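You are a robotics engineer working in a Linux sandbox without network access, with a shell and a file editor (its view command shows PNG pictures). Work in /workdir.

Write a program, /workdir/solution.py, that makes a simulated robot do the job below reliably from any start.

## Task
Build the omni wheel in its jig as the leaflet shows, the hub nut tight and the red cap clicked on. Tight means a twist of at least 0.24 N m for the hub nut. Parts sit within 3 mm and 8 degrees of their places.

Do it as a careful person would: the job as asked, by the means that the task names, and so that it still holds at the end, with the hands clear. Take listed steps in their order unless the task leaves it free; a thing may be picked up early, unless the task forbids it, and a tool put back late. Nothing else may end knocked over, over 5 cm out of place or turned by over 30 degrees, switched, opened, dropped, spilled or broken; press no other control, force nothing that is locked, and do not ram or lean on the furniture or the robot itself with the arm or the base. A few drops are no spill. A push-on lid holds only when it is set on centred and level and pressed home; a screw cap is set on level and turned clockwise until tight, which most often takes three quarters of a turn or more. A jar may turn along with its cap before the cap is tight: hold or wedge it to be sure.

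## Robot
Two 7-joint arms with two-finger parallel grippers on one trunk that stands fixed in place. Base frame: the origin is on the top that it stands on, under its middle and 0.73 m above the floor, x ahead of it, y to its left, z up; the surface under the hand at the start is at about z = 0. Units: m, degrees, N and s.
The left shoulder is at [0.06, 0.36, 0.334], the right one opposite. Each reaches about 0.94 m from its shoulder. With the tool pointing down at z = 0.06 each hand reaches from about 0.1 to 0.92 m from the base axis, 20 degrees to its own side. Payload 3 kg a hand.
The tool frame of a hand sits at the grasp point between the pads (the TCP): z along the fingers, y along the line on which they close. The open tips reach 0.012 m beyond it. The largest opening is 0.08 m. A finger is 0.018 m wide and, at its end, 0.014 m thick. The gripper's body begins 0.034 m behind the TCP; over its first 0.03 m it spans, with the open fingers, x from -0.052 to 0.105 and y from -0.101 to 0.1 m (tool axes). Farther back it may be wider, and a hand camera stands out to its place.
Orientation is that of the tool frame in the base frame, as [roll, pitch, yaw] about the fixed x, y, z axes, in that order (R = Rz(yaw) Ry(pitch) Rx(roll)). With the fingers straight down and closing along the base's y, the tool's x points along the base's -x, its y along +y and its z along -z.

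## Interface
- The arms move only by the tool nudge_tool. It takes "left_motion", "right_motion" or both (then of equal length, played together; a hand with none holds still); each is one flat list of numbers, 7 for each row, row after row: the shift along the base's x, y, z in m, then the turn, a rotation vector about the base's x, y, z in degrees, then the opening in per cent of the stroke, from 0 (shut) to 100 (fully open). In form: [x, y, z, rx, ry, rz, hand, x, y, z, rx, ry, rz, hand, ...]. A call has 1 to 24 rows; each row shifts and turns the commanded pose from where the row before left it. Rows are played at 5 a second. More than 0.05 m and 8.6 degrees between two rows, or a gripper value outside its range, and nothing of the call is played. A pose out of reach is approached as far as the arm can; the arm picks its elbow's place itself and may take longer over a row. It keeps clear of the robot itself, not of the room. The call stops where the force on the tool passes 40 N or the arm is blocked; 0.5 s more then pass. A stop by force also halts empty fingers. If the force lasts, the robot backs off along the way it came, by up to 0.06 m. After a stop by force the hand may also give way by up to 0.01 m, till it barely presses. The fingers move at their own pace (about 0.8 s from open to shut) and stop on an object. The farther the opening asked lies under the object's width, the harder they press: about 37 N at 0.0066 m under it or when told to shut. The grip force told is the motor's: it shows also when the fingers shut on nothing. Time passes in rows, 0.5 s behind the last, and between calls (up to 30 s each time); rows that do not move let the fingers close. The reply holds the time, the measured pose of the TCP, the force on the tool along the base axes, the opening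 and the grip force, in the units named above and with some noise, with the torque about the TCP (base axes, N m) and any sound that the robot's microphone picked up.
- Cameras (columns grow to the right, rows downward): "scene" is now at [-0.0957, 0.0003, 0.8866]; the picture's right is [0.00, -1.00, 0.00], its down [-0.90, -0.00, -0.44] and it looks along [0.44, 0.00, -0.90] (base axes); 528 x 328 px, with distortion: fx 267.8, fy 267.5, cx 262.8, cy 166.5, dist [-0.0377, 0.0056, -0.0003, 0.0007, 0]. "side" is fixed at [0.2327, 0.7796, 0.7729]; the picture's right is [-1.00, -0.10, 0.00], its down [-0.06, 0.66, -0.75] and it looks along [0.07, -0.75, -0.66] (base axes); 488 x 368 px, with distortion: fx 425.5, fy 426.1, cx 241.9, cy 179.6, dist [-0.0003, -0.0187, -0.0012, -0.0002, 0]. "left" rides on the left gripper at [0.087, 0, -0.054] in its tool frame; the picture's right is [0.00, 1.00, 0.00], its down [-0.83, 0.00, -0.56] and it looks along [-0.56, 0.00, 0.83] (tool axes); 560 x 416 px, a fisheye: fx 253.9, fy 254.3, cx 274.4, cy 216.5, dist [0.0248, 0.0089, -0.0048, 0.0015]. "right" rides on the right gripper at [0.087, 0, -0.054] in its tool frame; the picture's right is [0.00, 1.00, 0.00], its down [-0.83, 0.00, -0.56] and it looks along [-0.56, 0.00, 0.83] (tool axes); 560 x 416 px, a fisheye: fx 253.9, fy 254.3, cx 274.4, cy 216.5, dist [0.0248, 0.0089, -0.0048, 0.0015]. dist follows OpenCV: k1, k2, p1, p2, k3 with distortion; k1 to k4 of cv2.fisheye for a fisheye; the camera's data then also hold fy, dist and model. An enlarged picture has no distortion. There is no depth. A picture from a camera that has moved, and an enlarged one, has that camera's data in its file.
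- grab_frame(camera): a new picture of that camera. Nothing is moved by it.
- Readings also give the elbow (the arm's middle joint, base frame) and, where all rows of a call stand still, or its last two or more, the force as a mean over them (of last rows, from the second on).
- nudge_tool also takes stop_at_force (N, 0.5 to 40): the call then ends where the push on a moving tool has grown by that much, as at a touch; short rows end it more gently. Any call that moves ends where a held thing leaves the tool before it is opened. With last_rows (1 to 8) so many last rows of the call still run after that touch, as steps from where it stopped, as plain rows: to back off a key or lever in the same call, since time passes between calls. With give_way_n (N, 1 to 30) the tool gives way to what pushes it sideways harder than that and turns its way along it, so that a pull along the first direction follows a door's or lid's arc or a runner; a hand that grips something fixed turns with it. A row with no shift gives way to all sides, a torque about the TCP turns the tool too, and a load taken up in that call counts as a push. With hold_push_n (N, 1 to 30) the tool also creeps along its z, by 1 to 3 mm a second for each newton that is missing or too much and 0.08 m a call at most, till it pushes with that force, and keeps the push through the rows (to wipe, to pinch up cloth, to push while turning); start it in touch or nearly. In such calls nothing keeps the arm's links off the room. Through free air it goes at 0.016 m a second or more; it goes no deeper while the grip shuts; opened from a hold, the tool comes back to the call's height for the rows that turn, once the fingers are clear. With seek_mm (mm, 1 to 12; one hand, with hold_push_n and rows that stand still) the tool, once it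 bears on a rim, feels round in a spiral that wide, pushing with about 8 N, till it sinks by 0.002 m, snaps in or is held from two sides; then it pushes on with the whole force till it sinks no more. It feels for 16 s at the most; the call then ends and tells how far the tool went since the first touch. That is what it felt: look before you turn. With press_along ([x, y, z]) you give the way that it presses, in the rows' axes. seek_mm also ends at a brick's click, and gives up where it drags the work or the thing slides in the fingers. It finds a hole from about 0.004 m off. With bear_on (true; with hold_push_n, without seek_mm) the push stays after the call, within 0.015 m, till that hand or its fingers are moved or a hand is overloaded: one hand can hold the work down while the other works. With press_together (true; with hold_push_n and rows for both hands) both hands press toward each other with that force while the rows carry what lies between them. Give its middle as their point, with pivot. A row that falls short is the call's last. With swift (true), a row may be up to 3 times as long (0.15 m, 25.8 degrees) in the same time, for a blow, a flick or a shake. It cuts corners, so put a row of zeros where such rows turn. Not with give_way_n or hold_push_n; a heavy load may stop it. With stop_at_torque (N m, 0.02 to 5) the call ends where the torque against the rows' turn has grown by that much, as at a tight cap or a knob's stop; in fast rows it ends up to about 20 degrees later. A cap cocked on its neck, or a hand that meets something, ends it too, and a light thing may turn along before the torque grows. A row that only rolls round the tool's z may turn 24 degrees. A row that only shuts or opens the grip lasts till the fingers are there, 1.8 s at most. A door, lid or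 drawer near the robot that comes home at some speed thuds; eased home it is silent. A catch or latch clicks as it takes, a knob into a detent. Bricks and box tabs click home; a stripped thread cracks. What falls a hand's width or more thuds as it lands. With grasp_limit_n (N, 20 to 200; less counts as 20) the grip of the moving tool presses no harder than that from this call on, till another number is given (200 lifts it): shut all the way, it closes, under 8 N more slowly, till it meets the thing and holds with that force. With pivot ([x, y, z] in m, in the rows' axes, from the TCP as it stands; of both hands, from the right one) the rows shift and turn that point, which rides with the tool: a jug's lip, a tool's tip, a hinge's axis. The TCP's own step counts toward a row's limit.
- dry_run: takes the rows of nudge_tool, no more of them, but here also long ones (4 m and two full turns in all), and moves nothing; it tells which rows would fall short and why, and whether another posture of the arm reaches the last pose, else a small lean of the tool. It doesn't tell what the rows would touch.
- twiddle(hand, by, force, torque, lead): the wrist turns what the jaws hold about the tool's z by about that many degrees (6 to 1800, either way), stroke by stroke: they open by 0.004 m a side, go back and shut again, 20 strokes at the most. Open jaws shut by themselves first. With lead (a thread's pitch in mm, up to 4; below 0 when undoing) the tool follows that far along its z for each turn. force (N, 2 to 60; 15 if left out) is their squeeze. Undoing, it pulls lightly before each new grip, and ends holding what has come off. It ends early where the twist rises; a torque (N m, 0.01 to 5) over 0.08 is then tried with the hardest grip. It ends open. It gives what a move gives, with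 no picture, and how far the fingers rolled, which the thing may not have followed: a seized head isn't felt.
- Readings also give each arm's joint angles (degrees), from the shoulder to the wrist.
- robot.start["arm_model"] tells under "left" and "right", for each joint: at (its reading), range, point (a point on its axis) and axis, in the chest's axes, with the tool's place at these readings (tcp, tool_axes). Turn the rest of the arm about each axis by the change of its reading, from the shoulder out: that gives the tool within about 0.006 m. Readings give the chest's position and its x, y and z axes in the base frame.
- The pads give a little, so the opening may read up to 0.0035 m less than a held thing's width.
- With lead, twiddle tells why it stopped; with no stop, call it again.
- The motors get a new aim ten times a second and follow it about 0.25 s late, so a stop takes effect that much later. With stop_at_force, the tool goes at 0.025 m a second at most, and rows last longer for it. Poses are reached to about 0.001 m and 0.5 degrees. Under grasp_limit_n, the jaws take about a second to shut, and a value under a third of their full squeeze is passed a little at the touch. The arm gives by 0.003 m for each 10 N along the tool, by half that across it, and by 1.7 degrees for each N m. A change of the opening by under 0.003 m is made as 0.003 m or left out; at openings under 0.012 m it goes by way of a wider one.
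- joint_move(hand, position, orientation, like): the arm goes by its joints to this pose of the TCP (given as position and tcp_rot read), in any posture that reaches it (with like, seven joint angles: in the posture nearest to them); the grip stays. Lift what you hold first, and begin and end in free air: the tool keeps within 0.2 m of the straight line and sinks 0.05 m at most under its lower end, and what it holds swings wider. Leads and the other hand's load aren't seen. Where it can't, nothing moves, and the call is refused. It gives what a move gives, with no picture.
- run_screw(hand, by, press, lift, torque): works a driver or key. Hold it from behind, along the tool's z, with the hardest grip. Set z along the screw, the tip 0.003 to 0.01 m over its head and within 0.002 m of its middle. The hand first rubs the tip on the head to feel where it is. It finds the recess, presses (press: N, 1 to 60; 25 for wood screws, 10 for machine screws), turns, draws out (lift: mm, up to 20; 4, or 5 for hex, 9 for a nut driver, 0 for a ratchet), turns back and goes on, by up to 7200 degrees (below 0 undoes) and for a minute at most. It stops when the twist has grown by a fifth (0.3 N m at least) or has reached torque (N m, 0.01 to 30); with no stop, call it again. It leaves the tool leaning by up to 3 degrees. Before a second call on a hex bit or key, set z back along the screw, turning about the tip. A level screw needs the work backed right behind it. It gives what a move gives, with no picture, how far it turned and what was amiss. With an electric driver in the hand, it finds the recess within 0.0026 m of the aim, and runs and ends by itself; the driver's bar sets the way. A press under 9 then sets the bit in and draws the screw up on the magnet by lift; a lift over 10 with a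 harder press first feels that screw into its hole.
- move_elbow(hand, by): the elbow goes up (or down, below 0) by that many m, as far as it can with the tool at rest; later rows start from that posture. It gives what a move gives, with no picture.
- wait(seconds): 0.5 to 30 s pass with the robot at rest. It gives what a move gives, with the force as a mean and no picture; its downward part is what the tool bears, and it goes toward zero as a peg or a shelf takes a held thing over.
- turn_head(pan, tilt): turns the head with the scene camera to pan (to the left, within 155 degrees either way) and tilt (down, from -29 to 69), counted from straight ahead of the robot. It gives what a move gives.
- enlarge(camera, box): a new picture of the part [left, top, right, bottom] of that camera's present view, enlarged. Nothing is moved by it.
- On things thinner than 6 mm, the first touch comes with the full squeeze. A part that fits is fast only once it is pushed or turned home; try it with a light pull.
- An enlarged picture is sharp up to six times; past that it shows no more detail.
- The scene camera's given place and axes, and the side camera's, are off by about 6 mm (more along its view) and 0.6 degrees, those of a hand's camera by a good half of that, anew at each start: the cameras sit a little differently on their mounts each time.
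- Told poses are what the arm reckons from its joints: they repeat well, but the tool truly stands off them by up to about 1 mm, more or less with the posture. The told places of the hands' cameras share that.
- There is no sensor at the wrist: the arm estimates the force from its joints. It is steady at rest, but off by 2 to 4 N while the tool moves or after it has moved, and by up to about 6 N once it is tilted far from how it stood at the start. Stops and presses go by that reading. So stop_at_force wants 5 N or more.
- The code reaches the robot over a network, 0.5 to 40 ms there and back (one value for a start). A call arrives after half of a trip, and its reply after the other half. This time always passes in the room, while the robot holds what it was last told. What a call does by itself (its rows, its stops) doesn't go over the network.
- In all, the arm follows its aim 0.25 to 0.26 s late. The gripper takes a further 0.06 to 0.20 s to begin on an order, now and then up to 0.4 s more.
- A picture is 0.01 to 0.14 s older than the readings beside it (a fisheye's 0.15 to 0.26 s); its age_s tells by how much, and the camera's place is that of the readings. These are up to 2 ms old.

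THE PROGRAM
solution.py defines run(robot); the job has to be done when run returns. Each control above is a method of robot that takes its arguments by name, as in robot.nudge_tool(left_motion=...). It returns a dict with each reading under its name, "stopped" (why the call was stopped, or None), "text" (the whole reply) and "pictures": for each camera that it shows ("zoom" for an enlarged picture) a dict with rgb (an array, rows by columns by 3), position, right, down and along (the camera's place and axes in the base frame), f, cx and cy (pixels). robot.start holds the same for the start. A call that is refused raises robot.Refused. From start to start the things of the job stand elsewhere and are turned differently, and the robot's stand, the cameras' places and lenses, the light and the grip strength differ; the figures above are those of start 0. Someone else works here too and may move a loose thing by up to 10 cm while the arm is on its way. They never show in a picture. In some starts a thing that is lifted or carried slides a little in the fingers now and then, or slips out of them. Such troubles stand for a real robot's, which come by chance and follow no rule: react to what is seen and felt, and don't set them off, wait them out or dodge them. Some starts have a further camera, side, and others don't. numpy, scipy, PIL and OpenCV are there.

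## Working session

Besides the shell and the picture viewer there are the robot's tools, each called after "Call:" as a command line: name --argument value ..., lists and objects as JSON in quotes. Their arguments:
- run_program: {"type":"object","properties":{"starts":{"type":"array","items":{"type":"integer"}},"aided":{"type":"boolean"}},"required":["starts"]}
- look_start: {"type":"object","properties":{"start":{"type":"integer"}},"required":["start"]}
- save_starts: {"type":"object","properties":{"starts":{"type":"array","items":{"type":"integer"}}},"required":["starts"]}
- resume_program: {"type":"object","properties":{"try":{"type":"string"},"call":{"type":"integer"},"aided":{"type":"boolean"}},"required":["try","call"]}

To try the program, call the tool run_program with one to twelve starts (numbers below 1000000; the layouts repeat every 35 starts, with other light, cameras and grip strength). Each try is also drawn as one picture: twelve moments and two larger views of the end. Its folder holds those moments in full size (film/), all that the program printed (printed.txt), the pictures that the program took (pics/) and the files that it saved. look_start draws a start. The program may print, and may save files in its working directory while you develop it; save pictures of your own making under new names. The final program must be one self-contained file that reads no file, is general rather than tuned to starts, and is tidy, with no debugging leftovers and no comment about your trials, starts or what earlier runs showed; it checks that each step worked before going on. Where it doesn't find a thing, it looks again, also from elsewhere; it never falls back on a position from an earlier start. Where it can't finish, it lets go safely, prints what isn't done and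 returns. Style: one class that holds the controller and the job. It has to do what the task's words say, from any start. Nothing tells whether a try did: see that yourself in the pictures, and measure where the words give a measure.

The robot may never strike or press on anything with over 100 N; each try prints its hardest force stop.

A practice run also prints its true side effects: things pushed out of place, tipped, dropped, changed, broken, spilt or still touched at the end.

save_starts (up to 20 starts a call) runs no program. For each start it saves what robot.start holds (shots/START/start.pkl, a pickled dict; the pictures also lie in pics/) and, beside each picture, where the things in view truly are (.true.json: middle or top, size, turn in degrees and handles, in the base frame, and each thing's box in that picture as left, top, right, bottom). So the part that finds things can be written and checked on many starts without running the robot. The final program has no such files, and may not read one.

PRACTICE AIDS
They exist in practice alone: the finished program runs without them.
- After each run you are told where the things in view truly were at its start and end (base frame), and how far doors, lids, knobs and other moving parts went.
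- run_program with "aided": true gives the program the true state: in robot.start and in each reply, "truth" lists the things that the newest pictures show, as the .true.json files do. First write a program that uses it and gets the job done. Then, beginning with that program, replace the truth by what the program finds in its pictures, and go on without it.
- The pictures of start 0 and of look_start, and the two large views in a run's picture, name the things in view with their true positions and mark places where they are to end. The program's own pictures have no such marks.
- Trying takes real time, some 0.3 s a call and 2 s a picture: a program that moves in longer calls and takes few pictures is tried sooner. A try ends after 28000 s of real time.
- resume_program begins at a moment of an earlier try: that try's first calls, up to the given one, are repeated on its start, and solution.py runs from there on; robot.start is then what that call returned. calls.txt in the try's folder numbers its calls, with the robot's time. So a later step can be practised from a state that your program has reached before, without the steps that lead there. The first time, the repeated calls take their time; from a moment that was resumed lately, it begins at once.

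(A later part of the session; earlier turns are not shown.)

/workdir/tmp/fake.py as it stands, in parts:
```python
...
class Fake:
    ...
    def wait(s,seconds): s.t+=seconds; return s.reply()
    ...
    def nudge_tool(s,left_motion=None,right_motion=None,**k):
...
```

View /workdir/tmp/a.png

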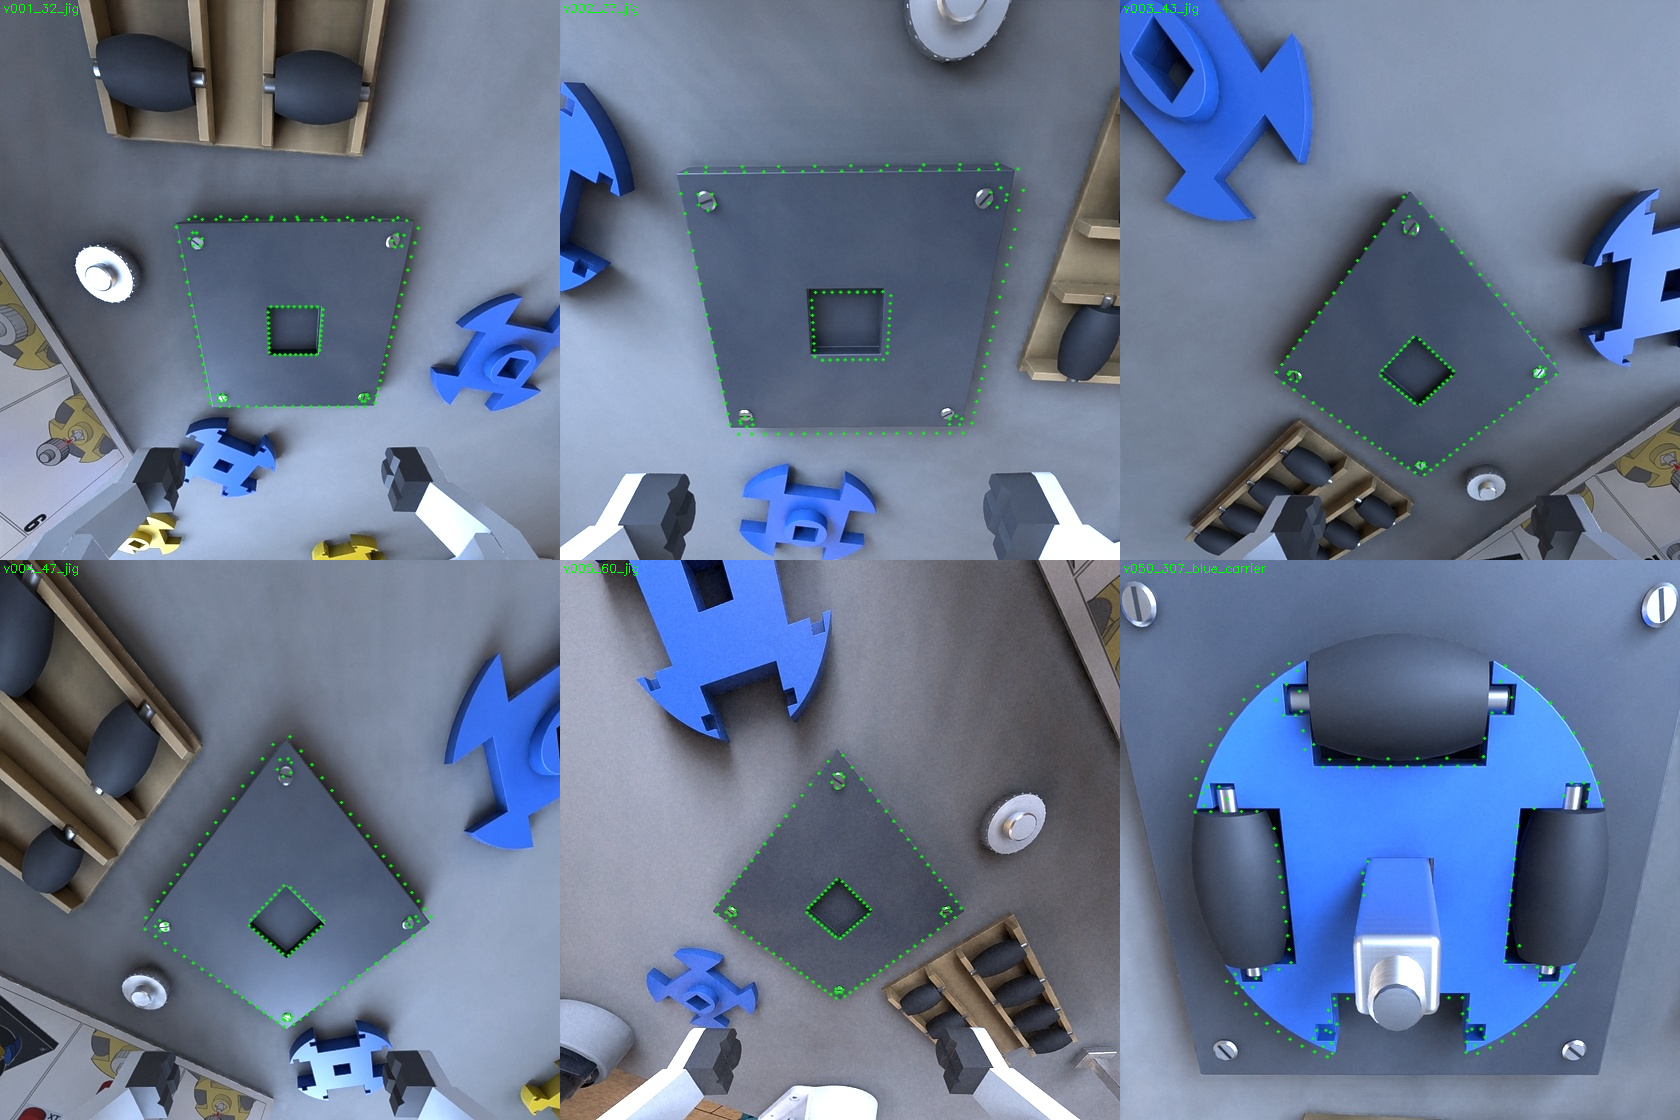

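```bash
cd /workdir && grep -A22 "STEP roller 4 of the yellow" runs/021_start34/log.txt | cut -c1-330; cat tmp/fake.py; cat tmp/why.py; cat tmp/all.sh
```

```text
 449.6 STEP roller 4 of the yellow carrier
 449.6 pick roller 5 right (150.7 -274.8 36.6 | -179.7 -56.2 -113.2) [54.9 1.5 0.9 168.1 -10.2 66.4 -2] 8.14
 459.9      dry run: right hand would fall short: row 2, 3, 4, 5 (row 2: the arm would meet the robot's body; short by 0.008 m and 0.0 degrees; no clear posture reaches the last pose from here; it does with the tool turned by [-7.0, 10.0, -9.0] degrees about the base axes)
 459.9 pick roller 5 left (150.7 -274.8 36.6 | -179.7 -56.2 -113.2) [18.1 68.8 63 127.2 10 -22.1 97] 10.83
 468.4      refused left [-0.2 -45.1 0.1 125.1 0.2 99.9 0] [15.8 59.4 66.8 130.4 12.1 -18.9 103] it found no way there; nothing moved
 468.4      via left (227.2 -239.8 160.0 | -163.1 -40.9 -138.8)
 469.5      refused left [12.5 41.7 60.8 130.5 15 -1.4 89.5] [15.8 59.4 66.8 130.4 12.1 -18.9 103] it found no way there; nothing moved
 469.5      via left (291.8 -318.2 337.8 | -123.4 -49.6 -148.2)
 470.9      refused left [13.6 43.6 69.6 120.2 15.8 -27.8 90.1] [15.8 59.4 66.8 130.4 12.1 -18.9 103] it found no way there; nothing moved
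 470.9      via left (229.6 -304.5 300.0 | -149.5 -55.6 -133.0)
 471.9      refused left [11.2 42.2 71.9 125.8 15.2 -17.7 102.8] [15.8 59.4 66.8 130.4 12.1 -18.9 103] it found no way there; nothing moved
 471.9      via left (310.2 -190.9 204.8 | -146.3 -40.8 -125.2)
 473.1      refused left [7.5 34.7 60.7 140.1 14.1 -28.2 101.8] [15.8 59.4 66.8 130.4 12.1 -18.9 103] it found no way there; nothing moved
 473.1      NO WAY left [7.5 34.7 60.7 140.1 14.1 -28.2 101.8] [15.8 59.4 66.8 130.4 12.1 -18.9 103]
 473.1 FAILED no hand reaches the part Traceback (most recent call last):
  File "solution.py", line 1575, in build
    self.do_step(to_do[0])
    ~~~~~~~~~~~~^^^^^^^^^^
  File "solution.py", line 1547, in do_step
    way = self.choose(step)
  File "solution.py", line 1242, in choose
    raise RuntimeError("no hand reaches the part")
RuntimeError: no hand reaches the part
"""kinematic fake: python3 tmp/fake.py layouts... [move=N]"""
import sys,pickle,time,glob,os,copy
os.chdir('/workdir')
for f in sorted(glob.glob('/workdir/src/[a-z]_*.py')): exec(open(f).read())
LAY=pickle.load(open('tmp/layouts.pkl','rb'))
LAY[22].setdefault('nut',pose(.13,-.49))
os.makedirs('/tmp/fk',exist_ok=True); os.chdir('/tmp/fk')
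class Fake:
    class Refused(Exception): pass
    def __init__(s,lay):
        s.start=pickle.load(open(f'/workdir/shots/{lay}/start.pkl','rb')); s.q={h:np.array(s.start[h+'_joint angles']) for h in HANDS}; s.g={h:.08 for h in HANDS}; s.t=0
        s.T=make_things(); s.P=dict(LAY[lay]); s.held={h:None for h in HANDS}; s.notes=[]
        for n in ROLLERS: s.P[n]=s.P['rack']@s.T[n].slot
        s.start={**s.start,**s.reply()}
    def reply(s,**k):
        d=dict(time=s.t,stopped=None,text='every row is in reach')
        for h in HANDS:
            T=forward(h,s.q[h])[0]
            if s.held[h]: s.P[s.held[h][0]]=T@s.held[h][1]
            d.update({h+'_position':T[:3,3],h+'_tcp_rot':Rotation.from_matrix(T[:3,:3]).as_euler('xyz',degrees=True),h+'_joint angles':s.q[h],h+'_finger_gap':s.g[h],h+'_gripper_force':0.,h+'_force':[0,0,0.],h+'_ft_torque':[0,0,0.]})
        d.update(k); return d
    def wait(s,seconds): s.t+=seconds; return s.reply()
    def turn_head(s,**k): return s.reply()
    def grab_frame(s,**k): return s.reply()
    def dry_run(s,**k): return s.reply()
    def joint_move(s,hand,position,orientation,like): s.t+=1+np.abs(s.q[hand]-like).max()/60; s.q[hand]=np.array(like); return s.reply()
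    def nudge_tool(s,left_motion=None,right_motion=None,**k):
        h='left' if left_motion else 'right'; R=np.reshape(left_motion or right_motion,(-1,7)); T=forward(h,s.q[h])[0]
        for r in R:
            T=frame(T[:3,3]+r[:3],Rotation.from_rotvec(r[3:6],degrees=True).as_matrix()@T[:3,:3]); s.t+=.2
            if np.abs(r[:6]).max()>1e-6:
                C=np.concatenate([postures(h,T),solve_arm(h,T,s.q[h][6]+np.linspace(-3,3,13)).reshape(-1,7)]); C=C[((C>LOWEST)&(C<HIGHEST)).all(1)]
                c=np.abs(C-s.q[h]).max(1) if len(C) else np.array([999])
                if c.min()>25: s.notes.append('jump%d@%s'%(c.min(),T[:3,3].round(2)))
                if len(C): s.q[h]=C[c.argmin()]
        s.t+=.5; o=R[-1,6]*.0008
        if s.held[h] and o>s.g[h]:
            n=s.held[h][0]; s.held[h]=None; s.P[n]=raised(s.P[n],-s.fall(n))
        if not s.held[h]:
            s.g[h]=o
            if o==0:
                for n,t in s.T.items():
                    for g in getattr(t,'grips',[])+getattr(t,'movers',[]):
                        if any(is_within(L@g.pose,T,spread(3,3,3,4,4,16 if not t.shape.period else 4)) for L in likenesses(t.shape,s.P[n])):
                            s.held[h]=(n,inverse(T)@s.P[n]); s.g[h]=g.width-.001
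        return s.reply()
    def fall(s,n): return s.T[n].let_go if s.P[n][2,3]>.02 else 0
def solve_mount(S,g): return np.zeros(6),g
class B(WheelBuilder):
    def dump(s,k): pass
    def log(s,*w):
        if w[0] in('pick','set down','FAILED','fit'): s.ev.append(w)
        if w[0]=='FAILED': print(w,file=sys.stderr)
        if VERB: WheelBuilder.log(s,*w)
    def measure(s,hand,thing,prior,span,sigma):
        box=box_round(s.view(hand),carry(prior,thing.shape.points),4*MM+span[:3].max())
        if box is None: raise RuntimeError('not facing '+thing.name)
        p=nearest_likeness(thing.shape,s.robot.P[thing.name],prior); ok=apart(p,prior)<span[:3].max()*1.5+.002
        return Record(pose=p if ok else prior,score=.8 if ok else .1,cover=1,information=None,picture=Record(tool=s.tool(hand),camera=pose()))
    def survey(s,wanted):
        s.park()
        for n in wanted: s.put(s.things[n],s.robot.P[n]); s.things[n].belief=1
        return []
    def screw_on(s,hand,goal): s.glide(hand,goal); s.let_go(hand); s.twist=1
    def see_home(s,hand,part,seat,c): part.pose=seat; return True
    def press_on(s,hand,goal): s.glide(hand,goal); s.let_go(hand); return True
    def set_down(s,hand): return WheelBuilder.set_down(s,hand)
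def shove(F,rng):
    n=rng.choice([n for n in F.P if n not in ROLLERS+['jig','leaflet','rack']])
    for k in range(200):
        a=rng.uniform(0,360); p=pose(*(rng.uniform(.05,.1)*spin(2,a)[:2,0]))@F.P[n]; pts=carry(p,F.T[n].shape.points)
        if from_trunk(pts).min()>-.01 and p[0,3]>0 and all(F.T[m].shape.distance(carry(inverse(q),pts)).min()>.008 for m,q in F.P.items() if m!=n):
            F.P[n]=p; return f'{n}->{p[:2,3].round(2)}'
VERB='v' in sys.argv
if __name__=='__main__':
  for a in sys.argv[1:]:
    if not a.isdigit(): continue
    t0=time.process_time(); F=Fake(int(a)%35); mv=''
    if int(a)>=35: rng=np.random.default_rng(int(a)); mv=[shove(F,rng) for k in range(3)]
    b=B(F); b.ev=[]
    import io,contextlib
    with contextlib.redirect_stdout(io.StringIO()) as o: b.build()
    print(a,'%.0fs cpu%.0f'%(F.t,time.process_time()-t0),o.getvalue()[:75].strip(),mv,[(e[0][0],e[1],e[2][0] if e[0]!='set down' else '',round(float(e[-1]),1)) for e in b.ev if e[0]=='set down' or e[0]!='FAILED' and e[-1]>3.5],F.notes,flush=True)
import sys
A=sys.argv[1:]; sys.argv=['x']
exec(open('/workdir/tmp/fake.py').read().split("if __name__")[0])
a=int(A[0]); F=Fake(a%35)
if a>=35: rng=np.random.default_rng(a); print([shove(F,rng) for k in range(3)])
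b=B(F); b.ev=[]; b.build()
part=b.things[A[1]]; print(part.pose[:3,3],yaw_of(part.pose),{t.name:t.pose[:2,3].round(2) for t in b.known() if apart(t.pose,part.pose)<.25 and t.name not in ROLLERS})
near=[part.name]+['rack']*(part.slot is not None); R=[]
for h in HANDS:
  for gi,g in enumerate(part.grips+part.movers):
    for L in likenesses(part.shape,part.pose):
      o=[]
      for lift in (0,HOVER):
        C=postures(h,raised(L@g.pose,lift))
        if not len(C): break
        cl=b.clearance(h,C,g.opening,near); aw=awkwardness(C); bad=np.maximum(0,-cl[:,0]/MM-4)+np.maximum(0,-cl[:,1]/MM)+np.maximum(0,aw-9)*2+.01*aw; k=bad.argmin(); o.append((bad[k],C[k].round(),(cl[k]/MM).round(),aw[k].round(1)))
      if len(o)==2: R.append((o[0][0]+o[1][0],h,gi,round(g.cost*20),round(yaw_of(L)),o))
for r in sorted(R,key=lambda r:r[0])[:8]: print(round(r[0],1),*r[1:5],*[x for o in r[5] for x in o[1:]])
cd /workdir; a=$1; b=$2
(python3 tmp/fake.py $(seq $a 2 $b) > tmp/f0.txt 2>&1 &  python3 tmp/fake.py $(seq $((a+1)) 2 $b) > tmp/f1.txt 2>&1; wait)
sort -n tmp/f0.txt tmp/f1.txt | sed "s/The wheel is built./OK/; s/[',]//g; s/carrier/ca/g; s/cover/co/g; s/yellow /y/g; s/blue /b/g; s/roller /r/g; s/\[\]//g"
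```

```bash
cd /workdir && sed -n '/STEP yellow carrier/,/STEP roller 2 of the yellow/p' runs/021_start91/log.txt | cut -c1-170; sed -n '/STEP nut/,/STEP cap/p' runs/021_start91/log.txt | cut -c1-200; grep -h twists runs/021*/log.txt runs/019*/log.txt | cut -c1-200
```

```text
 298.4 STEP yellow carrier
 298.4 pick yellow carrier right (231.0 334.0 16.4 | -180.0 -20.0 -139.0) [64.6 61.6 15.2 59.5 -2.7 76.9 34] 6.88
 313.3    see yellow carrier (193.0 301.2 0.2 | 0.0 0.0 85.9) off [-0.9 1 0.2 0 0 -0.1] score 0.92 cover 1.00
 318.4    see yellow carrier (193.4 301.3 -0.0 | 0.0 0.1 -4.1) off [0.3 0.2 -0.2 0 0.1 -0] score 0.91 cover 1.00
 319.6    gap 40.20 30.90
 322.1 set down yellow carrier (300.0 260.0 0.0 | 0.0 0.0 0.0) [59.1 61.8 11.2 57.8 -2.8 79.7 22] 0.25
 326.1    see yellow carrier (299.9 263.0 50.3 | 0.2 11.1 -0.2) off [0 3 -10.4 0.1 10.9 -0.2] score 0.33 cover 1.00
 331.7      stopped: stopped in row 13 (right hand): touch
 334.0 pick yellow carrier right (300.0 260.0 15.0 | -180.0 0.0 -90.0) [67.1 40.1 1.9 99.9 -1.9 40.1 -20] 1.83
 338.8    see yellow carrier (306.3 257.4 0.1 | -0.0 0.1 -5.0) off [6.3 -2.6 0.1 -0 0.1 -5] score 0.92 cover 1.00
 343.8    see yellow carrier (306.7 257.6 -0.1 | 0.2 0.1 85.0) off [0.3 -0.3 -0.1 0.1 0.1 0] score 0.91 cover 0.93
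 345.4    gap 57.80 31.50
 347.9 fit yellow carrier right (330.2 0.2 69.7 | 179.9 -0.1 -135.5) [53.1 1.1 0 146.7 0.2 32.3 8.4] 1.14
 351.8    see yellow carrier (330.0 -0.5 145.7 | 0.1 0.4 44.4) off [0.3 -0.2 0.4 0 0.1 -0.1] score 0.90 cover 0.82
 351.8    see hub (330.2 -0.8 8.1 | -0.1 0.1 -2.5) off [0.1 -0.9 -0.1 -0.1 -0.1 -2.1] score 0.39 cover 0.51
 357.7      stopped: stopped in row 5 (right hand): touch
 357.7    peck 0 height 31.94 err [0.3 -0.2] [-1 -0.1 -1]
 358.7    see yellow carrier (330.4 0.2 86.0 | 0.1 -0.2 44.4) off [0.1 0.2 -0.1 0 -0.1 0] score 0.89 cover 0.82
 364.7    peck 1 height 0.17 err [0.3 0.1] [-0.6 0.1 0.5]
 368.2    see yellow carrier (329.9 0.1 54.4 | 0.3 0.2 44.4) off [-0.2 0.2 0.2 0.2 0.1 -0.1] score 0.89 cover 0.94
 369.7 dump 8
 369.7 STEP roller 1 of the yellow carrier
 369.7 pick roller 7 left (203.4 -190.4 34.3 | 179.9 0.2 90.0) [75.4 25.1 0 123.3 -0.1 31.3 -14.5] 1.32
 382.1    see rack (241.6 -216.8 -0.5 | -0.1 0.2 90.0) off [-0.3 -0 0.2 0.1 -0 0] score 0.80 cover 0.72
 382.1    see roller 7 (203.5 -191.2 19.0 | -0.1 0.2 90.1) off [-0.4 0.1 -0.2 -0 0 0.1] score 0.79 cover 0.80
 387.6    see roller 7 (203.3 -191.1 19.6 | 0.1 -0.2 -90.0) off [-0.1 -0.2 0.6 0 0 -0.1] score 0.81 cover 0.88
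 389.1    gap 36.80 30.30
 392.4 fit roller 7 left (359.9 29.5 82.2 | 180.0 0.0 44.4) [47.8 0.2 -0 147.5 0 32.3 -87.8] 0.39
 395.9    see roller 7 (359.2 29.3 146.4 | 0.1 -0.1 -135.4) off [0.2 0.1 -0.3 -0 0 0.1] score 0.92 cover 0.55
 395.9    see yellow carrier (330.1 0.4 53.9 | 0.0 0.1 44.7) off [0.3 0.1 -0.3 0 0.1 0.2] score 0.75 cover 0.75
 402.5    peck 0 height -1.01 err [0.3 -0.5] [0.4 1.6 0.5]
 405.6    see roller 7 (359.7 29.0 65.8 | 0.3 -0.1 -135.3) off [0.9 0.5 -0.5 0.3 -0 0.1] score 0.82 cover 0.76
 406.8 dump 9
 406.8 STEP roller 2 of the yellow carrier
 561.1 STEP nut
 561.1 pick nut left (393.1 -142.8 14.0 | 180.0 0.0 150.2) [56.5 31.9 0 115.2 -0 32.9 26.7] 0.41
 567.0    see nut (394.5 -142.1 0.1 | 0.0 -0.0 0.2) off [1.5 0.7 0.1 0 -0 -0] score 0.85 cover 1.00
 572.0    see nut (394.7 -142.2 0.0 | 0.0 -0.0 -29.8) off [0.2 -0 -0.1 0 -0 0] score 0.78 cover 1.00
 574.0    gap 34.20 30.80
 577.2 fit nut left (330.3 0.2 104.2 | -179.9 -0.1 149.5) [53.1 1.9 -0 146.9 0.3 31.2 22.3] 0.21
 581.1    see nut (330.0 -0.3 139.8 | -0.4 0.3 -30.4) off [0.5 -0.8 0.1 -0.3 0 -0] score 0.82 cover 0.92
 581.1    see hub (329.0 0.5 8.3 | -0.1 0.2 1.0) off [-1.1 0.4 0.1 -0 -0 1.5] score 0.62 cover 0.27
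 585.7      stopped: stopped in row 3 (left hand): touch
 585.7    peck 0 height 8.50 err [0.3 -0.3] [-0.6 1.1 1.6]
 587.0      stopped: stopped in row 3 (left hand): touch
 587.0    touch at 8.50 [-0.9 1.5 1.3]
 629.1    twiddle (330.0 0.2 109.5 | 180.0 -0.4 -31.1) 720.00 5
 630.1    see nut (330.4 0.0 96.1 | -0.1 0.0 -30.4) off [1.3 0.1 -0.6 0 -0.1 -0] score 0.80 cover 1.00
 635.5      off aim (329.4 0.7 110.1 | 179.9 -0.1 149.6) (332.2 1.5 109.7 | -179.9 0.0 -132.5) .6161]
left joints allow a turn about the tool's z of: [0.0, -330.0]
chest position: [0.0001, 0.0001, 0.334]
chest axes: [[1.0, 0.0, 0.0], [0.0, 1.0, 0.0], [0.0, 0.0, 1.0]]
head pan, tilt: [0.1, 64.0]
 697.2    twiddle (329.7 -0.1 107.1 | 179.9 -0.3 47.4) 720.00 6
 698.2    see nut (329.9 0.2 93.1 | -0.1 -0.2 -30.4) off [0.8 0 -1.1 0 -0.3 -0] score 0.82 cover 1.00
 753.5      stopped: the twist at the wrist rose to the torque asked for
 753.5    twiddle (329.9 -0.2 104.3 | -178.9 -0.2 27.6) 674.00 6
 754.5    see nut (330.0 0.1 90.0 | -0.2 -0.1 -30.4) off [0.9 -0.1 -1.1 -0.1 -0.2 0] score 0.80 cover 1.00
 819.2       twists [5 11 -6 9 -5 5 3 -2 6 -7 21 30 25 17 17 16 14 8 10 9 5 2 16 27 21 16 11 8 4 19]
 824.6    see nut (330.0 -0.1 89.7 | 0.1 -0.1 -30.4) off [1 -0.2 -0.6 0.3 -0.2 -0] score 0.81 cover 1.00
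 825.9 dump 14
 825.9 STEP cap
 820.0       twists [0.3 9.3 5.3 4.3 13.3 19.3 27.3 41.3]
 836.1       twists [9 4 9 -4 9 10 28 35 31 35 40]
 749.2       twists [3 12 0 14 19 38]
 968.5       twists [3.3 17.3 20.3 18.3 25.3 28.3 30.3 42.3]
 768.6       twists [12.3 22.3 31.3 27.3 14.3 36.3 35.3 49.3]
 820.9       twists [6.3 4.3 24.3 16.3 20.3 10.3 13.3 17.3 18.3 18.3 22.3 26.3 30.3 33.3 32.3 19.3 28.3 21.3 14.3 7.3 2.3 -0.7 13.3 33.3 37.3 30.3 24.3 17.3 16.3 7.3]
 891.8       twists [15.7 17.7 14.7 6.7 4.7 9.7 20.7 15.7 11.7 10.7 10.7 9.7 8.7 8.7 7.7 7.7 7.7 7.7 6.7 7.7 7.7 7.7 7.7 7.7 7.7 7.7 6.7 6.7 6.7 6.7]
 948.9       twists [24 25 37 25 14 23 23 15 8 25 46]
 778.9       twists [5 14 16 12 19 33 32 44]
 819.2       twists [5 11 -6 9 -5 5 3 -2 6 -7 21 30 25 17 17 16 14 8 10 9 5 2 16 27 21 16 11 8 4 19]
 748.2       twists [4.3 16.3 13.3 0.3 26.3 19.3 58.3]
 807.8       twists [-9.3 17.7 12.7 10.7 7.7 5.7 26.7 13.7 31.7 18.7 4.7 7.7 -0.3 29.7 40.7]
 818.4       twists [11.7 7.7 1.7 4.7 3.7 12.7 22.7 15.7 11.7 16.7 34.7 27.7 2.7 5.7 14.7 11.7 9.7 5.7 9.7 -6.3 22.7 29.7 23.7 11.7 17.7 9.7 -1.3 -3.3 -5.3 -2.3]
 786.2       twists [-1.3 1.7 8.7 19.7 24.7 22.7 25.7 37.7 47.7]
 843.0       twists [8 9 12 18 12 15 10 30 28 35 35 36 36 57]
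 824.2       twists [3 12 7 10 4 3 12 10 23 26 44]
 835.8       twists [3.3 -0.7 5.3 13.3 17.3 20.3 30.3 41.3]
 766.3       twists [15.3 12.3 18.3 15.3 16.3 32.3 33.3 36.3 43.3]
 764.5       twists [18.3 15.3 9.3 11.3 9.3 16.3 14.3 13.3 21.3 46.3]
```

```bash
cd /workdir && for f in runs/021*/log.txt runs/019*/log.txt; do n=$(grep twists $f | head -1| wc -w); if [ $n -gt 16 ]; then echo == $f; sed -n '/STEP nut/,/STEP cap/p' $f | grep -v "see\|via\|stopped\|^left\|^right\|^chest\|^head" | cut -c1-200; fi; done; ls runs/021_start91 | grep -v "^[mv][0-9]"; grep -n -i "twiddle" runs/021_start91/calls.txt | cut -c1-300
```

```text
== runs/021_start86/log.txt
 569.6 STEP nut
 569.6 pick nut left (183.4 -207.9 14.0 | 180.0 0.0 90.8) [77 29.3 0.7 120.1 -0.7 30.6 -11] 0.59
 581.4    gap 34.30 34.50
 583.9 fit nut left (329.8 -101.0 104.0 | -179.9 0.1 103.0) [58.1 13.3 1.5 130.6 -0.3 36.1 -17.2] 0.21
 592.3    peck 0 height 8.98 err [0.3 -0.1] [-1.1 -0.5 0.3]
 593.6    touch at 8.88 [-1.1 -0.1 0.7]
 645.7    twiddle (329.9 -100.3 110.5 | 180.0 0.5 -77.0) 720.00 7
 697.7    twiddle (329.6 -99.4 108.4 | -179.4 0.3 -76.9) 720.00 5
 757.4    twiddle (329.6 -99.4 105.6 | -179.5 0.7 -18.9) 673.00 6
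 820.9       twists [6.3 4.3 24.3 16.3 20.3 10.3 13.3 17.3 18.3 18.3 22.3 26.3 30.3 33.3 32.3 19.3 28.3 21.3 14.3 7.3 2.3 -0.7 13.3 33.3 37.3 30.3 24.3 17.3 16.3 7.3]
 827.6 dump 14
 827.6 STEP cap
== runs/021_start88/log.txt
 589.4 STEP nut
 589.4 pick nut right (355.5 101.6 16.4 | -180.0 20.0 75.4) [43.9 33.1 15.9 110.9 -16.9 57.7 -185] 7.25
 617.6    gap 34.40 24.90
 620.1 set down nut (360.0 160.0 0.0 | 0.0 0.0 0.0) [58.1 39.7 2.2 97.1 -1.6 63.2 -179] 0.26
 630.9 pick nut right (360.0 160.0 14.0 | 180.0 0.0 59.9) [58.6 31.6 1.4 115.8 -1.3 32.6 -179] 0.59
 642.2    gap 34.40 25.30
 644.7 fit nut right (329.9 0.7 104.1 | 179.9 0.1 46.6) [48.7 2 4.4 146.8 -0.5 31.4 -173] 0.22
 653.0    peck 0 height 8.99 err [-0.3 -0.1] [-1.3 -0.2 0.2]
 654.2    touch at 8.99 [-0.9 0.1 0]
 696.2    twiddle (330.2 0.0 109.7 | -179.9 -0.4 -133.2) 720.00 5
 704.1      off aim (331.4 1.1 109.7 | 179.9 0.2 46.9) (330.2 0.1 109.3 | -179.7 0.3 67.4) rees)
 765.6    twiddle (330.2 -0.1 106.3 | 179.7 -0.3 -112.9) 720.00 6
 824.9    twiddle (330.5 0.4 102.8 | 179.5 -0.6 -133.3) 674.00 6
 832.8      off aim (331.4 1.1 103.8 | 179.9 0.2 46.9) (330.3 1.1 103.2 | -180.0 0.2 67.5) rees)
 851.9      off aim (331.4 1.1 103.7 | 179.9 0.3 62.9) (331.6 0.5 103.1 | -179.8 0.4 67.9) rees)
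 855.5      off aim (331.6 0.5 103.1 | -179.8 0.4 61.9) (331.6 0.5 103.1 | -179.8 0.4 67.8) rees)
 859.0      off aim (331.6 0.5 103.1 | -179.8 0.4 61.8) (331.6 0.5 103.1 | -179.8 0.4 67.8) rees)
 860.8      off aim (331.6 0.5 103.1 | -179.8 0.4 64.8) (331.4 0.5 103.1 | 180.0 0.3 67.8) rees)
 862.5      off aim (331.4 0.5 103.1 | 180.0 0.3 64.8) (331.4 0.5 103.1 | 180.0 0.3 67.8) rees)
 864.3      off aim (331.4 0.5 103.1 | 180.0 0.3 64.8) (331.4 0.5 103.1 | 180.0 0.3 67.8) rees)
 866.0      off aim (331.4 0.5 103.1 | 180.0 0.3 64.8) (331.4 0.5 103.1 | 180.0 0.3 67.8) rees)
 867.8      off aim (331.4 0.5 103.1 | 180.0 0.3 64.8) (331.4 0.5 103.1 | 180.0 0.3 67.8) rees)
 869.6      off aim (331.4 0.5 103.1 | 180.0 0.3 64.8) (331.4 0.5 103.1 | 180.0 0.3 67.8) rees)
 871.4      off aim (331.4 0.5 103.1 | 180.0 0.3 64.8) (331.4 0.5 103.1 | 180.0 0.3 67.8) rees)
 874.9      off aim (331.4 0.5 103.1 | 180.0 0.3 61.8) (331.4 0.5 103.1 | 180.0 0.3 67.7) rees)
 878.4      off aim (331.4 0.5 103.1 | 180.0 0.3 61.7) (331.4 0.5 103.1 | 180.0 0.3 67.7) rees)
 881.9      off aim (331.4 0.5 103.1 | 180.0 0.3 61.7) (331.4 0.5 103.1 | 180.0 0.3 67.7) rees)
 885.5      off aim (331.4 0.5 103.1 | 180.0 0.3 61.7) (331.4 0.5 103.1 | 180.0 0.3 67.7) rees)
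 889.0      off aim (331.4 0.5 103.1 | 180.0 0.3 61.7) (331.4 0.5 103.1 | 180.0 0.3 67.7) rees)
 891.8       twists [15.7 17.7 14.7 6.7 4.7 9.7 20.7 15.7 11.7 10.7 10.7 9.7 8.7 8.7 7.7 7.7 7.7 7.7 6.7 7.7 7.7 7.7 7.7 7.7 7.7 7.7 6.7 6.7 6.7 6.7]
 893.6      off aim (331.4 1.1 103.7 | 179.9 0.2 46.9) (331.4 0.5 103.1 | -179.9 0.3 67.5) rees)
 915.0    twiddle (331.0 1.4 103.0 | -179.7 0.0 -116.7) 2.00 2
 948.9       twists [24 25 37 25 14 23 23 15 8 25 46]
 954.2 dump 14
 954.2 STEP cap
== runs/021_start91/log.txt
 561.1 STEP nut
 561.1 pick nut left (393.1 -142.8 14.0 | 180.0 0.0 150.2) [56.5 31.9 0 115.2 -0 32.9 26.7] 0.41
 574.0    gap 34.20 30.80
 577.2 fit nut left (330.3 0.2 104.2 | -179.9 -0.1 149.5) [53.1 1.9 -0 146.9 0.3 31.2 22.3] 0.21
 585.7    peck 0 height 8.50 err [0.3 -0.3] [-0.6 1.1 1.6]
 587.0    touch at 8.50 [-0.9 1.5 1.3]
 629.1    twiddle (330.0 0.2 109.5 | 180.0 -0.4 -31.1) 720.00 5
 635.5      off aim (329.4 0.7 110.1 | 179.9 -0.1 149.6) (332.2 1.5 109.7 | -179.9 0.0 -132.5) .6161]
 697.2    twiddle (329.7 -0.1 107.1 | 179.9 -0.3 47.4) 720.00 6
 753.5    twiddle (329.9 -0.2 104.3 | -178.9 -0.2 27.6) 674.00 6
 819.2       twists [5 11 -6 9 -5 5 3 -2 6 -7 21 30 25 17 17 16 14 8 10 9 5 2 16 27 21 16 11 8 4 19]
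 825.9 dump 14
 825.9 STEP cap
== runs/019_start11/log.txt
 563.8 STEP nut
 563.8 pick nut left (145.7 -197.6 14.0 | 180.0 -0.0 90.6) [81.3 27.3 0 123.8 -0 28.9 -8.1] 4.57
 575.6    gap 34.80 41.10
 578.0 fit nut left (329.5 200.2 104.2 | 179.9 -0.2 136.3) [30.7 -19.9 0 171.4 -0.4 28.8 -12.7] 3.41
 586.9    peck 0 height 9.08 err [0.3 -0.1] [-0.9 0.4 0.2]
 588.0    touch at 9.08 [-1.3 0.3 0.7]
 630.8    twiddle (330.1 199.5 109.5 | -179.8 -0.4 -43.9) 720.00 5
 635.2      off aim (330.1 199.5 109.7 | 179.7 -0.2 136.2) (330.4 199.6 109.3 | -179.6 -0.1 -97.5) .6161]
 697.3    twiddle (330.3 199.8 106.3 | -179.7 -0.7 82.4) 720.00 6
 744.9    twiddle (329.8 199.1 103.0 | -179.5 0.0 -43.9) 720.00 5
 749.3      off aim (330.1 199.5 103.8 | 179.7 -0.2 136.2) (330.3 199.4 102.8 | -179.5 0.3 -96.8) .6161]
 771.8    twiddle (330.2 199.5 103.1 | 179.8 -0.4 74.6) 2.00 2
 807.8       twists [-9.3 17.7 12.7 10.7 7.7 5.7 26.7 13.7 31.7 18.7 4.7 7.7 -0.3 29.7 40.7]
 812.6 dump 14
 812.6 STEP cap
== runs/019_start15/log.txt
 560.0 STEP nut
 560.0 pick nut left (485.4 -54.6 14.0 | 180.0 -0.0 -165.0) [44.3 30.8 -0 117.2 0 32 59.3] 0.40
 571.8    gap 34.70 20.80
 574.3 fit nut left (329.7 0.2 104.5 | -179.8 -0.0 179.6) [43.9 1.8 9.1 147.1 -0.3 31 52.9] 0.22
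 581.5    peck 0 height 8.67 err [-0.3 -0.4] [1.5 0.8 0.7]
 582.9    touch at 8.47 [0.7 0.6 1.8]
 624.0    twiddle (329.4 0.5 109.9 | 179.8 0.6 -1.0) 720.00 5
 631.3      off aim (328.8 0.7 110.1 | -179.7 -0.2 179.5) (329.7 0.5 110.3 | -179.5 -0.3 -133.1) 601, 0.616]
 689.4    twiddle (329.9 0.1 105.6 | 179.3 0.6 47.7) 720.00 6
 753.6    twiddle (330.0 0.2 105.1 | -179.1 0.7 58.9) 677.00 8
 818.4       twists [11.7 7.7 1.7 4.7 3.7 12.7 22.7 15.7 11.7 16.7 34.7 27.7 2.7 5.7 14.7 11.7 9.7 5.7 9.7 -6.3 22.7 29.7 23.7 11.7 17.7 9.7 -1.3 -3.3 -5.3 -2.3]
 825.1 dump 14
 825.1 STEP cap
calls.txt
film
film.png
log.txt
pics
plan_7.jpg
printed.txt
solution.py
state_102.5.pkl
state_134.9.pkl
state_165.8.pkl
state_205.8.pkl
state_237.7.pkl
state_267.3.pkl
state_298.4.pkl
state_369.7.pkl
state_406.8.pkl
state_438.1.pkl
state_470.6.pkl
state_530.7.pkl
state_561.1.pkl
state_77.9.pkl
state_825.9.pkl
484:484 629.1 s twiddle
489:489 697.2 s twiddle
493:493 753.5 s twiddle
```

```bash
cd /workdir && cp solution.py tmp/solution_021.py && cat > solution.py <<'EOF'
import numpy as np
def run(robot):
    h='left'
    def tr(r):
        d={}
        for t in r.get('truth') or []:
            d.setdefault(t.get('name'),t)
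        return d
    def go(rz,o,**k): return robot.nudge_tool(**{h+'_motion':[0,0,0,0,0,rz,o]},**k)
    print(robot.start['text'])
    for k in range(5): r=go(8,70)
    print([t for t in r['truth'] if 'nut' in str(t) or 'hub' in str(t)])
    r=go(0,0)
    for k in range(50):
        r=go(-1.5,0); a=r[h+'_ft_torque'][2]
        d=tr(r); w=robot.wait(seconds=0.5)
        print(k,'yaw %.1f'%r[h+'_tcp_rot'][2],'T %.2f %.2f'%(a,w[h+'_ft_torque'][2]),'gap %.1f'%(r[h+'_finger_gap']*1e3),'F',r[h+'_gripper_force'],[(n,{k:v for k,v in t.items() if k in('turn','turned','turn_deg','yaw')}) for n,t in d.items() if n and ('nut' in n or n=='wheel hub')], w[h+'_force'])
    go(0,70)
EOF
```

```text
(no output)
```

Call:
resume_program --try "021_start91" --call 493 --aided true

```text
start 91: the program ran to its end; ended at 849 s after 107 calls; force stops 0; side effects: none; picture: runs/022_start91/film.png
truly, at the start (base frame, m): wheel hub middle [0.453, 0.039, 0.046], turned -118.0 degrees; roller carrier middle [0.104, 0.122, 0.008], turned 43.0 degrees; wheel roller middle [0.202, -0.139, 0.02], turned -90.0 degrees; wheel roller middle [0.203, -0.191, 0.02], turned -90.0 degrees; wheel roller middle [0.203, -0.243, 0.02], turned -90.0 degrees; wheel roller middle [0.203, -0.295, 0.02], turned -90.0 degrees; carrier cover middle [0.327, 0.163, 0.01], turned 89.0 degrees; roller carrier middle [0.193, 0.301, 0.008], turned -94.0 degrees; wheel roller middle [0.278, -0.139, 0.02], turned -90.0 degrees; wheel roller middle [0.279, -0.191, 0.02], turned -90.0 degrees; wheel roller middle [0.279, -0.243, 0.02], turned -90.0 degrees; wheel roller middle [0.279, -0.295, 0.02], turned -90.0 degrees; carrier cover middle [0.478, 0.284, 0.01], turned 21.0 degrees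; hub nut middle [0.395, -0.142, 0.011], turned 75.0 degrees; hub cap middle [0.458, -0.043, 0.007], turned 117.0 degrees; wheel leaflet middle [0.602, -0.074, 0.133], turned -93.0 degrees
truly, at the end (base frame, m): wheel hub middle [0.33, 0.0, 0.054], turned -91.0 degrees; roller carrier middle [0.33, 0.0, 0.026], turned -1.0 degrees; wheel roller middle [0.329, -0.042, 0.031], turned -92.0 degrees; wheel roller middle [0.361, 0.029, 0.066], turned -137.0 degrees; wheel roller middle [0.3, -0.028, 0.066], turned -137.0 degrees; wheel roller middle [0.359, -0.03, 0.066], turned -47.0 degrees; carrier cover middle [0.33, 0.0, 0.044], turned 89.0 degrees; roller carrier middle [0.33, 0.0, 0.062], turned -137.0 degrees; wheel roller middle [0.33, 0.042, 0.031], turned -91.0 degrees; wheel roller middle [0.289, 0.001, 0.031], turned 179.0 degrees; wheel roller middle [0.372, -0.001, 0.031], turned -1.0 degrees; wheel roller middle [0.301, 0.031, 0.066], turned -47.0 degrees; carrier cover middle [0.33, 0.0, 0.08], turned -47.0 degrees; hub nut middle [0.33, 0.0, 0.1], turned 44.0 degrees; hub cap middle [0.458, -0.043, 0.007], turned 117.0 degrees; roller holder middle [0.242, -0.218, 0.011], turned -90.0 degrees
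), ('hub nut', {'yaw': 47.0})] [0.5, 0.4, -0.2]
29 yaw 23.4 T 0.36 0.31 gap 34.9 F 30.7 [('wheel hub', {'yaw': -91.0}), ('hub nut', {'yaw': 46.0})] [0.6, 0.2, -0.3]
30 yaw 21.6 T 0.31 0.25 gap 35.0 F 31.1 [('wheel hub', {'yaw': -91.0}), ('hub nut', {'yaw': 46.0})] [-0.1, 0.9, 0.4]
31 yaw 20.3 T 0.32 0.26 gap 35.0 F 30.7 [('wheel hub', {'yaw': -91.0}), ('hub nut', {'yaw': 46.0})] [1.0, 1.2, -0.3]
32 yaw 18.8 T 0.23 0.19 gap 35.0 F 30.8 [('wheel hub', {'yaw': -91.0}), ('hub nut', {'yaw': 46.0})] [-0.1, 1.2, -0.8]
33 yaw 17.4 T 0.27 0.24 gap 35.2 F 30.8 [('wheel hub', {'yaw': -91.0}), ('hub nut', {'yaw': 46.0})] [0.7, 0.6, -0.6]
34 yaw 15.7 T 0.23 0.21 gap 35.2 F 31.7 [('wheel hub', {'yaw': -91.0}), ('hub nut', {'yaw': 46.0})] [0.7, 1.8, -0.2]
35 yaw 14.0 T 0.11 0.11 gap 35.2 F 31.4 [('wheel hub', {'yaw': -91.0}), ('hub nut', {'yaw': 46.0})] [-0.3, 1.0, -0.6]
36 yaw 12.4 T 0.14 0.13 gap 35.2 F 31.4 [('wheel hub', {'yaw': -91.0}), ('hub nut', {'yaw': 46.0})] [-0.7, 1.6, -0.6]
37 yaw 11.1 T 0.12 0.11 gap 35.0 F 31.0 [('wheel hub', {'yaw': -91.0}), ('hub nut', {'yaw': 45.0})] [0.6, 1.3, 0.4]
38 yaw 9.3 T 0.15 0.15 gap 35.0 F 30.1 [('wheel hub', {'yaw': -91.0}), ('hub nut', {'yaw': 45.0})] [0.0, 1.3, 0.0]
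39 yaw 8.0 T 0.17 0.16 gap 34.9 F 30.7 [('wheel hub', {'yaw': -91.0}), ('hub nut', {'yaw': 45.0})] [0.3, 1.6, -0.4]
40 yaw 6.4 T 0.13 0.12 gap 34.7 F 29.7 [('wheel hub', {'yaw': -91.0}), ('hub nut', {'yaw': 45.0})] [-0.1, 2.5, 0.5]
41 yaw 4.9 T -0.01 -0.01 gap 34.6 F 29.5 [('wheel hub', {'yaw': -91.0}), ('hub nut', {'yaw': 46.0})] [-0.3, 2.8, -1.3]
42 yaw 3.4 T -0.08 -0.07 gap 34.4 F 28.8 [('wheel hub', {'yaw': -91.0}), ('hub nut', {'yaw': 46.0})] [-0.4, 1.4, -1.1]
43 yaw 2.0 T 0.15 0.12 gap 34.2 F 29.0 [('wheel hub', {'yaw': -91.0}), ('hub nut', {'yaw': 45.0})] [0.4, 2.2, 0.2]
44 yaw 1.0 T 0.30 0.26 gap 34.2 F 29.1 [('wheel hub', {'yaw': -91.0}), ('hub nut', {'yaw': 45.0})] [0.2, 1.7, 0.6]
45 yaw -0.5 T 0.47 0.39 gap 34.2 F 29.0 [('wheel hub', {'yaw': -91.0}), ('hub nut', {'yaw': 45.0})] [-1.1, 2.8, 1.6]
46 yaw -1.9 T 0.70 0.61 gap 34.2 F 28.8 [('wheel hub', {'yaw': -91.0}), ('hub nut', {'yaw': 45.0})] [1.0, 2.0, 2.1]
47 yaw -3.2 T 0.59 0.67 gap 34.4 F 29.2 [('wheel hub', {'yaw': -91.0}), ('hub nut', {'yaw': 45.0})] [0.4, 1.8, 0.9]
48 yaw -5.0 T 0.41 0.34 gap 34.6 F 29.7 [('wheel hub', {'yaw': -91.0}), ('hub nut', {'yaw': 44.0})] [1.0, 2.6, 0.4]
49 yaw -6.6 T 0.32 0.28 gap 34.7 F 30.3 [('wheel hub', {'yaw': -91.0}), ('hub nut', {'yaw': 44.0})] [-0.2, 2.4, 0.2]
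```

```bash
cd /workdir && cp tmp/solution_021.py solution.py; sed "s/[][(){}',]//g; s/wheel hub yaw://; s/hub nut yaw://" runs/022_start91/printed.txt | cut -c1-400 | head -62
```

```text
time: 753.5
left_position: 0.3299 -0.0001 0.1042
left_tcp_rot: -178.9 -0.2 27.6
left_force: -0.4 1.3 1.0
left_mean force: -0.43 1.34 1.1
left_ft_torque: -0.17 -0.01 0.0
left_finger_gap: 0.0525
left_gripper_force: 0.1
left_joint angles: -9.6 20.6 57.7 144.2 -36.9 30.7 -72.8
left_elbow: 0.2219 0.3171 0.6138
right_position: 0.3465 -0.3601 0.5566
right_tcp_rot: 179.9 0.0 179.9
right_force: 0.6 0.2 -0.8
right_mean force: 0.6 0.18 -0.83
right_ft_torque: -0.1 0.09 -0.12
right_finger_gap: 0.0738
right_gripper_force: 0.0
right_joint angles: 0.1 -45.0 -0.1 125.0 0.1 100.0 0.1
right_elbow: -0.105 -0.36 0.616
chest position: 0.0001 0.0001 0.334
chest axes: 1.0 0.0 0.0 0.0 1.0 0.0 0.0 0.0 1.0
head pan tilt: 0.1 64.0
fingers rolled: 674.0
strokes: 6
stopped: the twist at the wrist rose to the torque asked for
name: wheel hub centre: 0.33 0.0 0.054 size: 0.036 0.036 0.092 yaw: -89.0 tilt: 0 foot_top_z: 0.008 0.1 name: hub nut centre: 0.33 0.0 0.1 size: 0.036 0.036 0.021 yaw: 73.0 tilt: 0 foot_top_z: 0.09 0.111 name: hub cap centre: 0.458 -0.043 0.007 size: 0.026 0.026 0.014 yaw: 117.0 tilt: 0 foot_top_z: 0.0 0.014
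0 yaw 66.2 T 0.07 0.06 gap 35.0 F 31.2  -90.0  71.0 -0.8 1.6 0.5
1 yaw 64.9 T 0.16 0.11 gap 35.0 F 31.4  -91.0  70.0 -1.0 0.9 -0.2
2 yaw 63.5 T 0.20 0.15 gap 35.0 F 31.6  -91.0  69.0 0.0 0.6 0.7
3 yaw 62.0 T 0.22 0.21 gap 34.9 F 31.1  -91.0  69.0 -0.3 1.1 0.3
4 yaw 60.4 T 0.09 0.06 gap 34.7 F 30.4  -91.0  69.0 -0.6 0.5 0.1
5 yaw 59.0 T 0.02 -0.01 gap 34.7 F 30.1  -91.0  69.0 -0.1 1.1 0.3
6 yaw 57.3 T -0.07 -0.08 gap 34.6 F 29.2  -91.0  69.0 0.3 0.9 -0.3
7 yaw 56.0 T 0.03 0.03 gap 34.4 F 28.7  -91.0  69.0 2.4 1.4 -1.9
8 yaw 54.3 T 0.16 0.18 gap 34.2 F 28.8  -91.0  68.0 2.1 0.7 0.0
9 yaw 52.9 T 0.27 0.22 gap 34.2 F 28.7  -91.0  66.0 1.6 1.2 -0.9
10 yaw 51.6 T 0.27 0.23 gap 34.2 F 28.9  -91.0  65.0 1.8 1.1 0.0
11 yaw 50.2 T 0.23 0.16 gap 34.2 F 28.2  -91.0  64.0 0.9 1.4 0.3
12 yaw 48.6 T 0.14 0.05 gap 34.2 F 29.3  -91.0  63.0 2.0 1.3 -1.2
13 yaw 47.0 T 0.14 0.06 gap 34.2 F 28.5  -91.0  61.0 2.8 0.4 -2.1
14 yaw 45.8 T 0.13 0.07 gap 34.2 F 28.9  -91.0  60.0 1.7 1.6 -1.4
15 yaw 44.1 T 0.26 0.19 gap 34.2 F 28.0  -91.0  59.0 0.8 1.3 -1.6
16 yaw 42.9 T 0.29 0.23 gap 34.2 F 28.5  -91.0  58.0 0.7 1.0 -0.9
17 yaw 41.3 T 0.29 0.23 gap 34.2 F 28.6  -91.0  56.0 3.5 0.9 -1.2
18 yaw 39.8 T 0.33 0.28 gap 34.2 F 28.4  -91.0  55.0 3.0 1.7 -0.8
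19 yaw 38.4 T 0.37 0.27 gap 34.2 F 29.3  -91.0  54.0 0.7 1.4 -0.2
20 yaw 36.9 T 0.34 0.25 gap 34.2 F 28.5  -91.0  53.0 2.8 0.8 -0.2
21 yaw 35.5 T 0.36 0.28 gap 34.2 F 28.5  -91.0  52.0 1.9 1.4 0.5
22 yaw 34.1 T 0.46 0.39 gap 34.2 F 28.2  -91.0  51.0 3.3 0.8 -0.5
23 yaw 32.6 T 0.43 0.39 gap 34.2 F 29.3  -91.0  49.0 1.3 1.1 -1.1
24 yaw 31.3 T 0.42 0.34 gap 34.4 F 28.0  -91.0  49.0 3.5 1.2 -1.0
25 yaw 29.6 T 0.54 0.46 gap 34.4 F 28.8  -91.0  47.0 1.1 1.6 -0.4
26 yaw 28.2 T 0.49 0.41 gap 34.6 F 29.4  -91.0  47.0 -0.5 1.3 -0.6
27 yaw 26.3 T 0.42 0.36 gap 34.7 F 29.9  -91.0  47.0 -0.3 0.5 0.0
28 yaw 24.8 T 0.33 0.29 gap 34.7 F 30.9  -91.0  47.0 0.5 0.4 -0.2
29 yaw 23.4 T 0.36 0.31 gap 34.9 F 30.7  -91.0  46.0 0.6 0.2 -0.3
30 yaw 21.6 T 0.31 0.25 gap 35.0 F 31.1  -91.0  46.0 -0.1 0.9 0.4
31 yaw 20.3 T 0.32 0.26 gap 35.0 F 30.7  -91.0  46.0 1.0 1.2 -0.3
32 yaw 18.8 T 0.23 0.19 gap 35.0 F 30.8  -91.0  46.0 -0.1 1.2 -0.8
33 yaw 17.4 T 0.27 0.24 gap 35.2 F 30.8  -91.0  46.0 0.7 0.6 -0.6
34 yaw 15.7 T 0.23 0.21 gap 35.2 F 31.7  -91.0  46.0 0.7 1.8 -0.2
35 yaw 14.0 T 0.11 0.11 gap 35.2 F 31.4  -91.0  46.0 -0.3 1.0 -0.6
```

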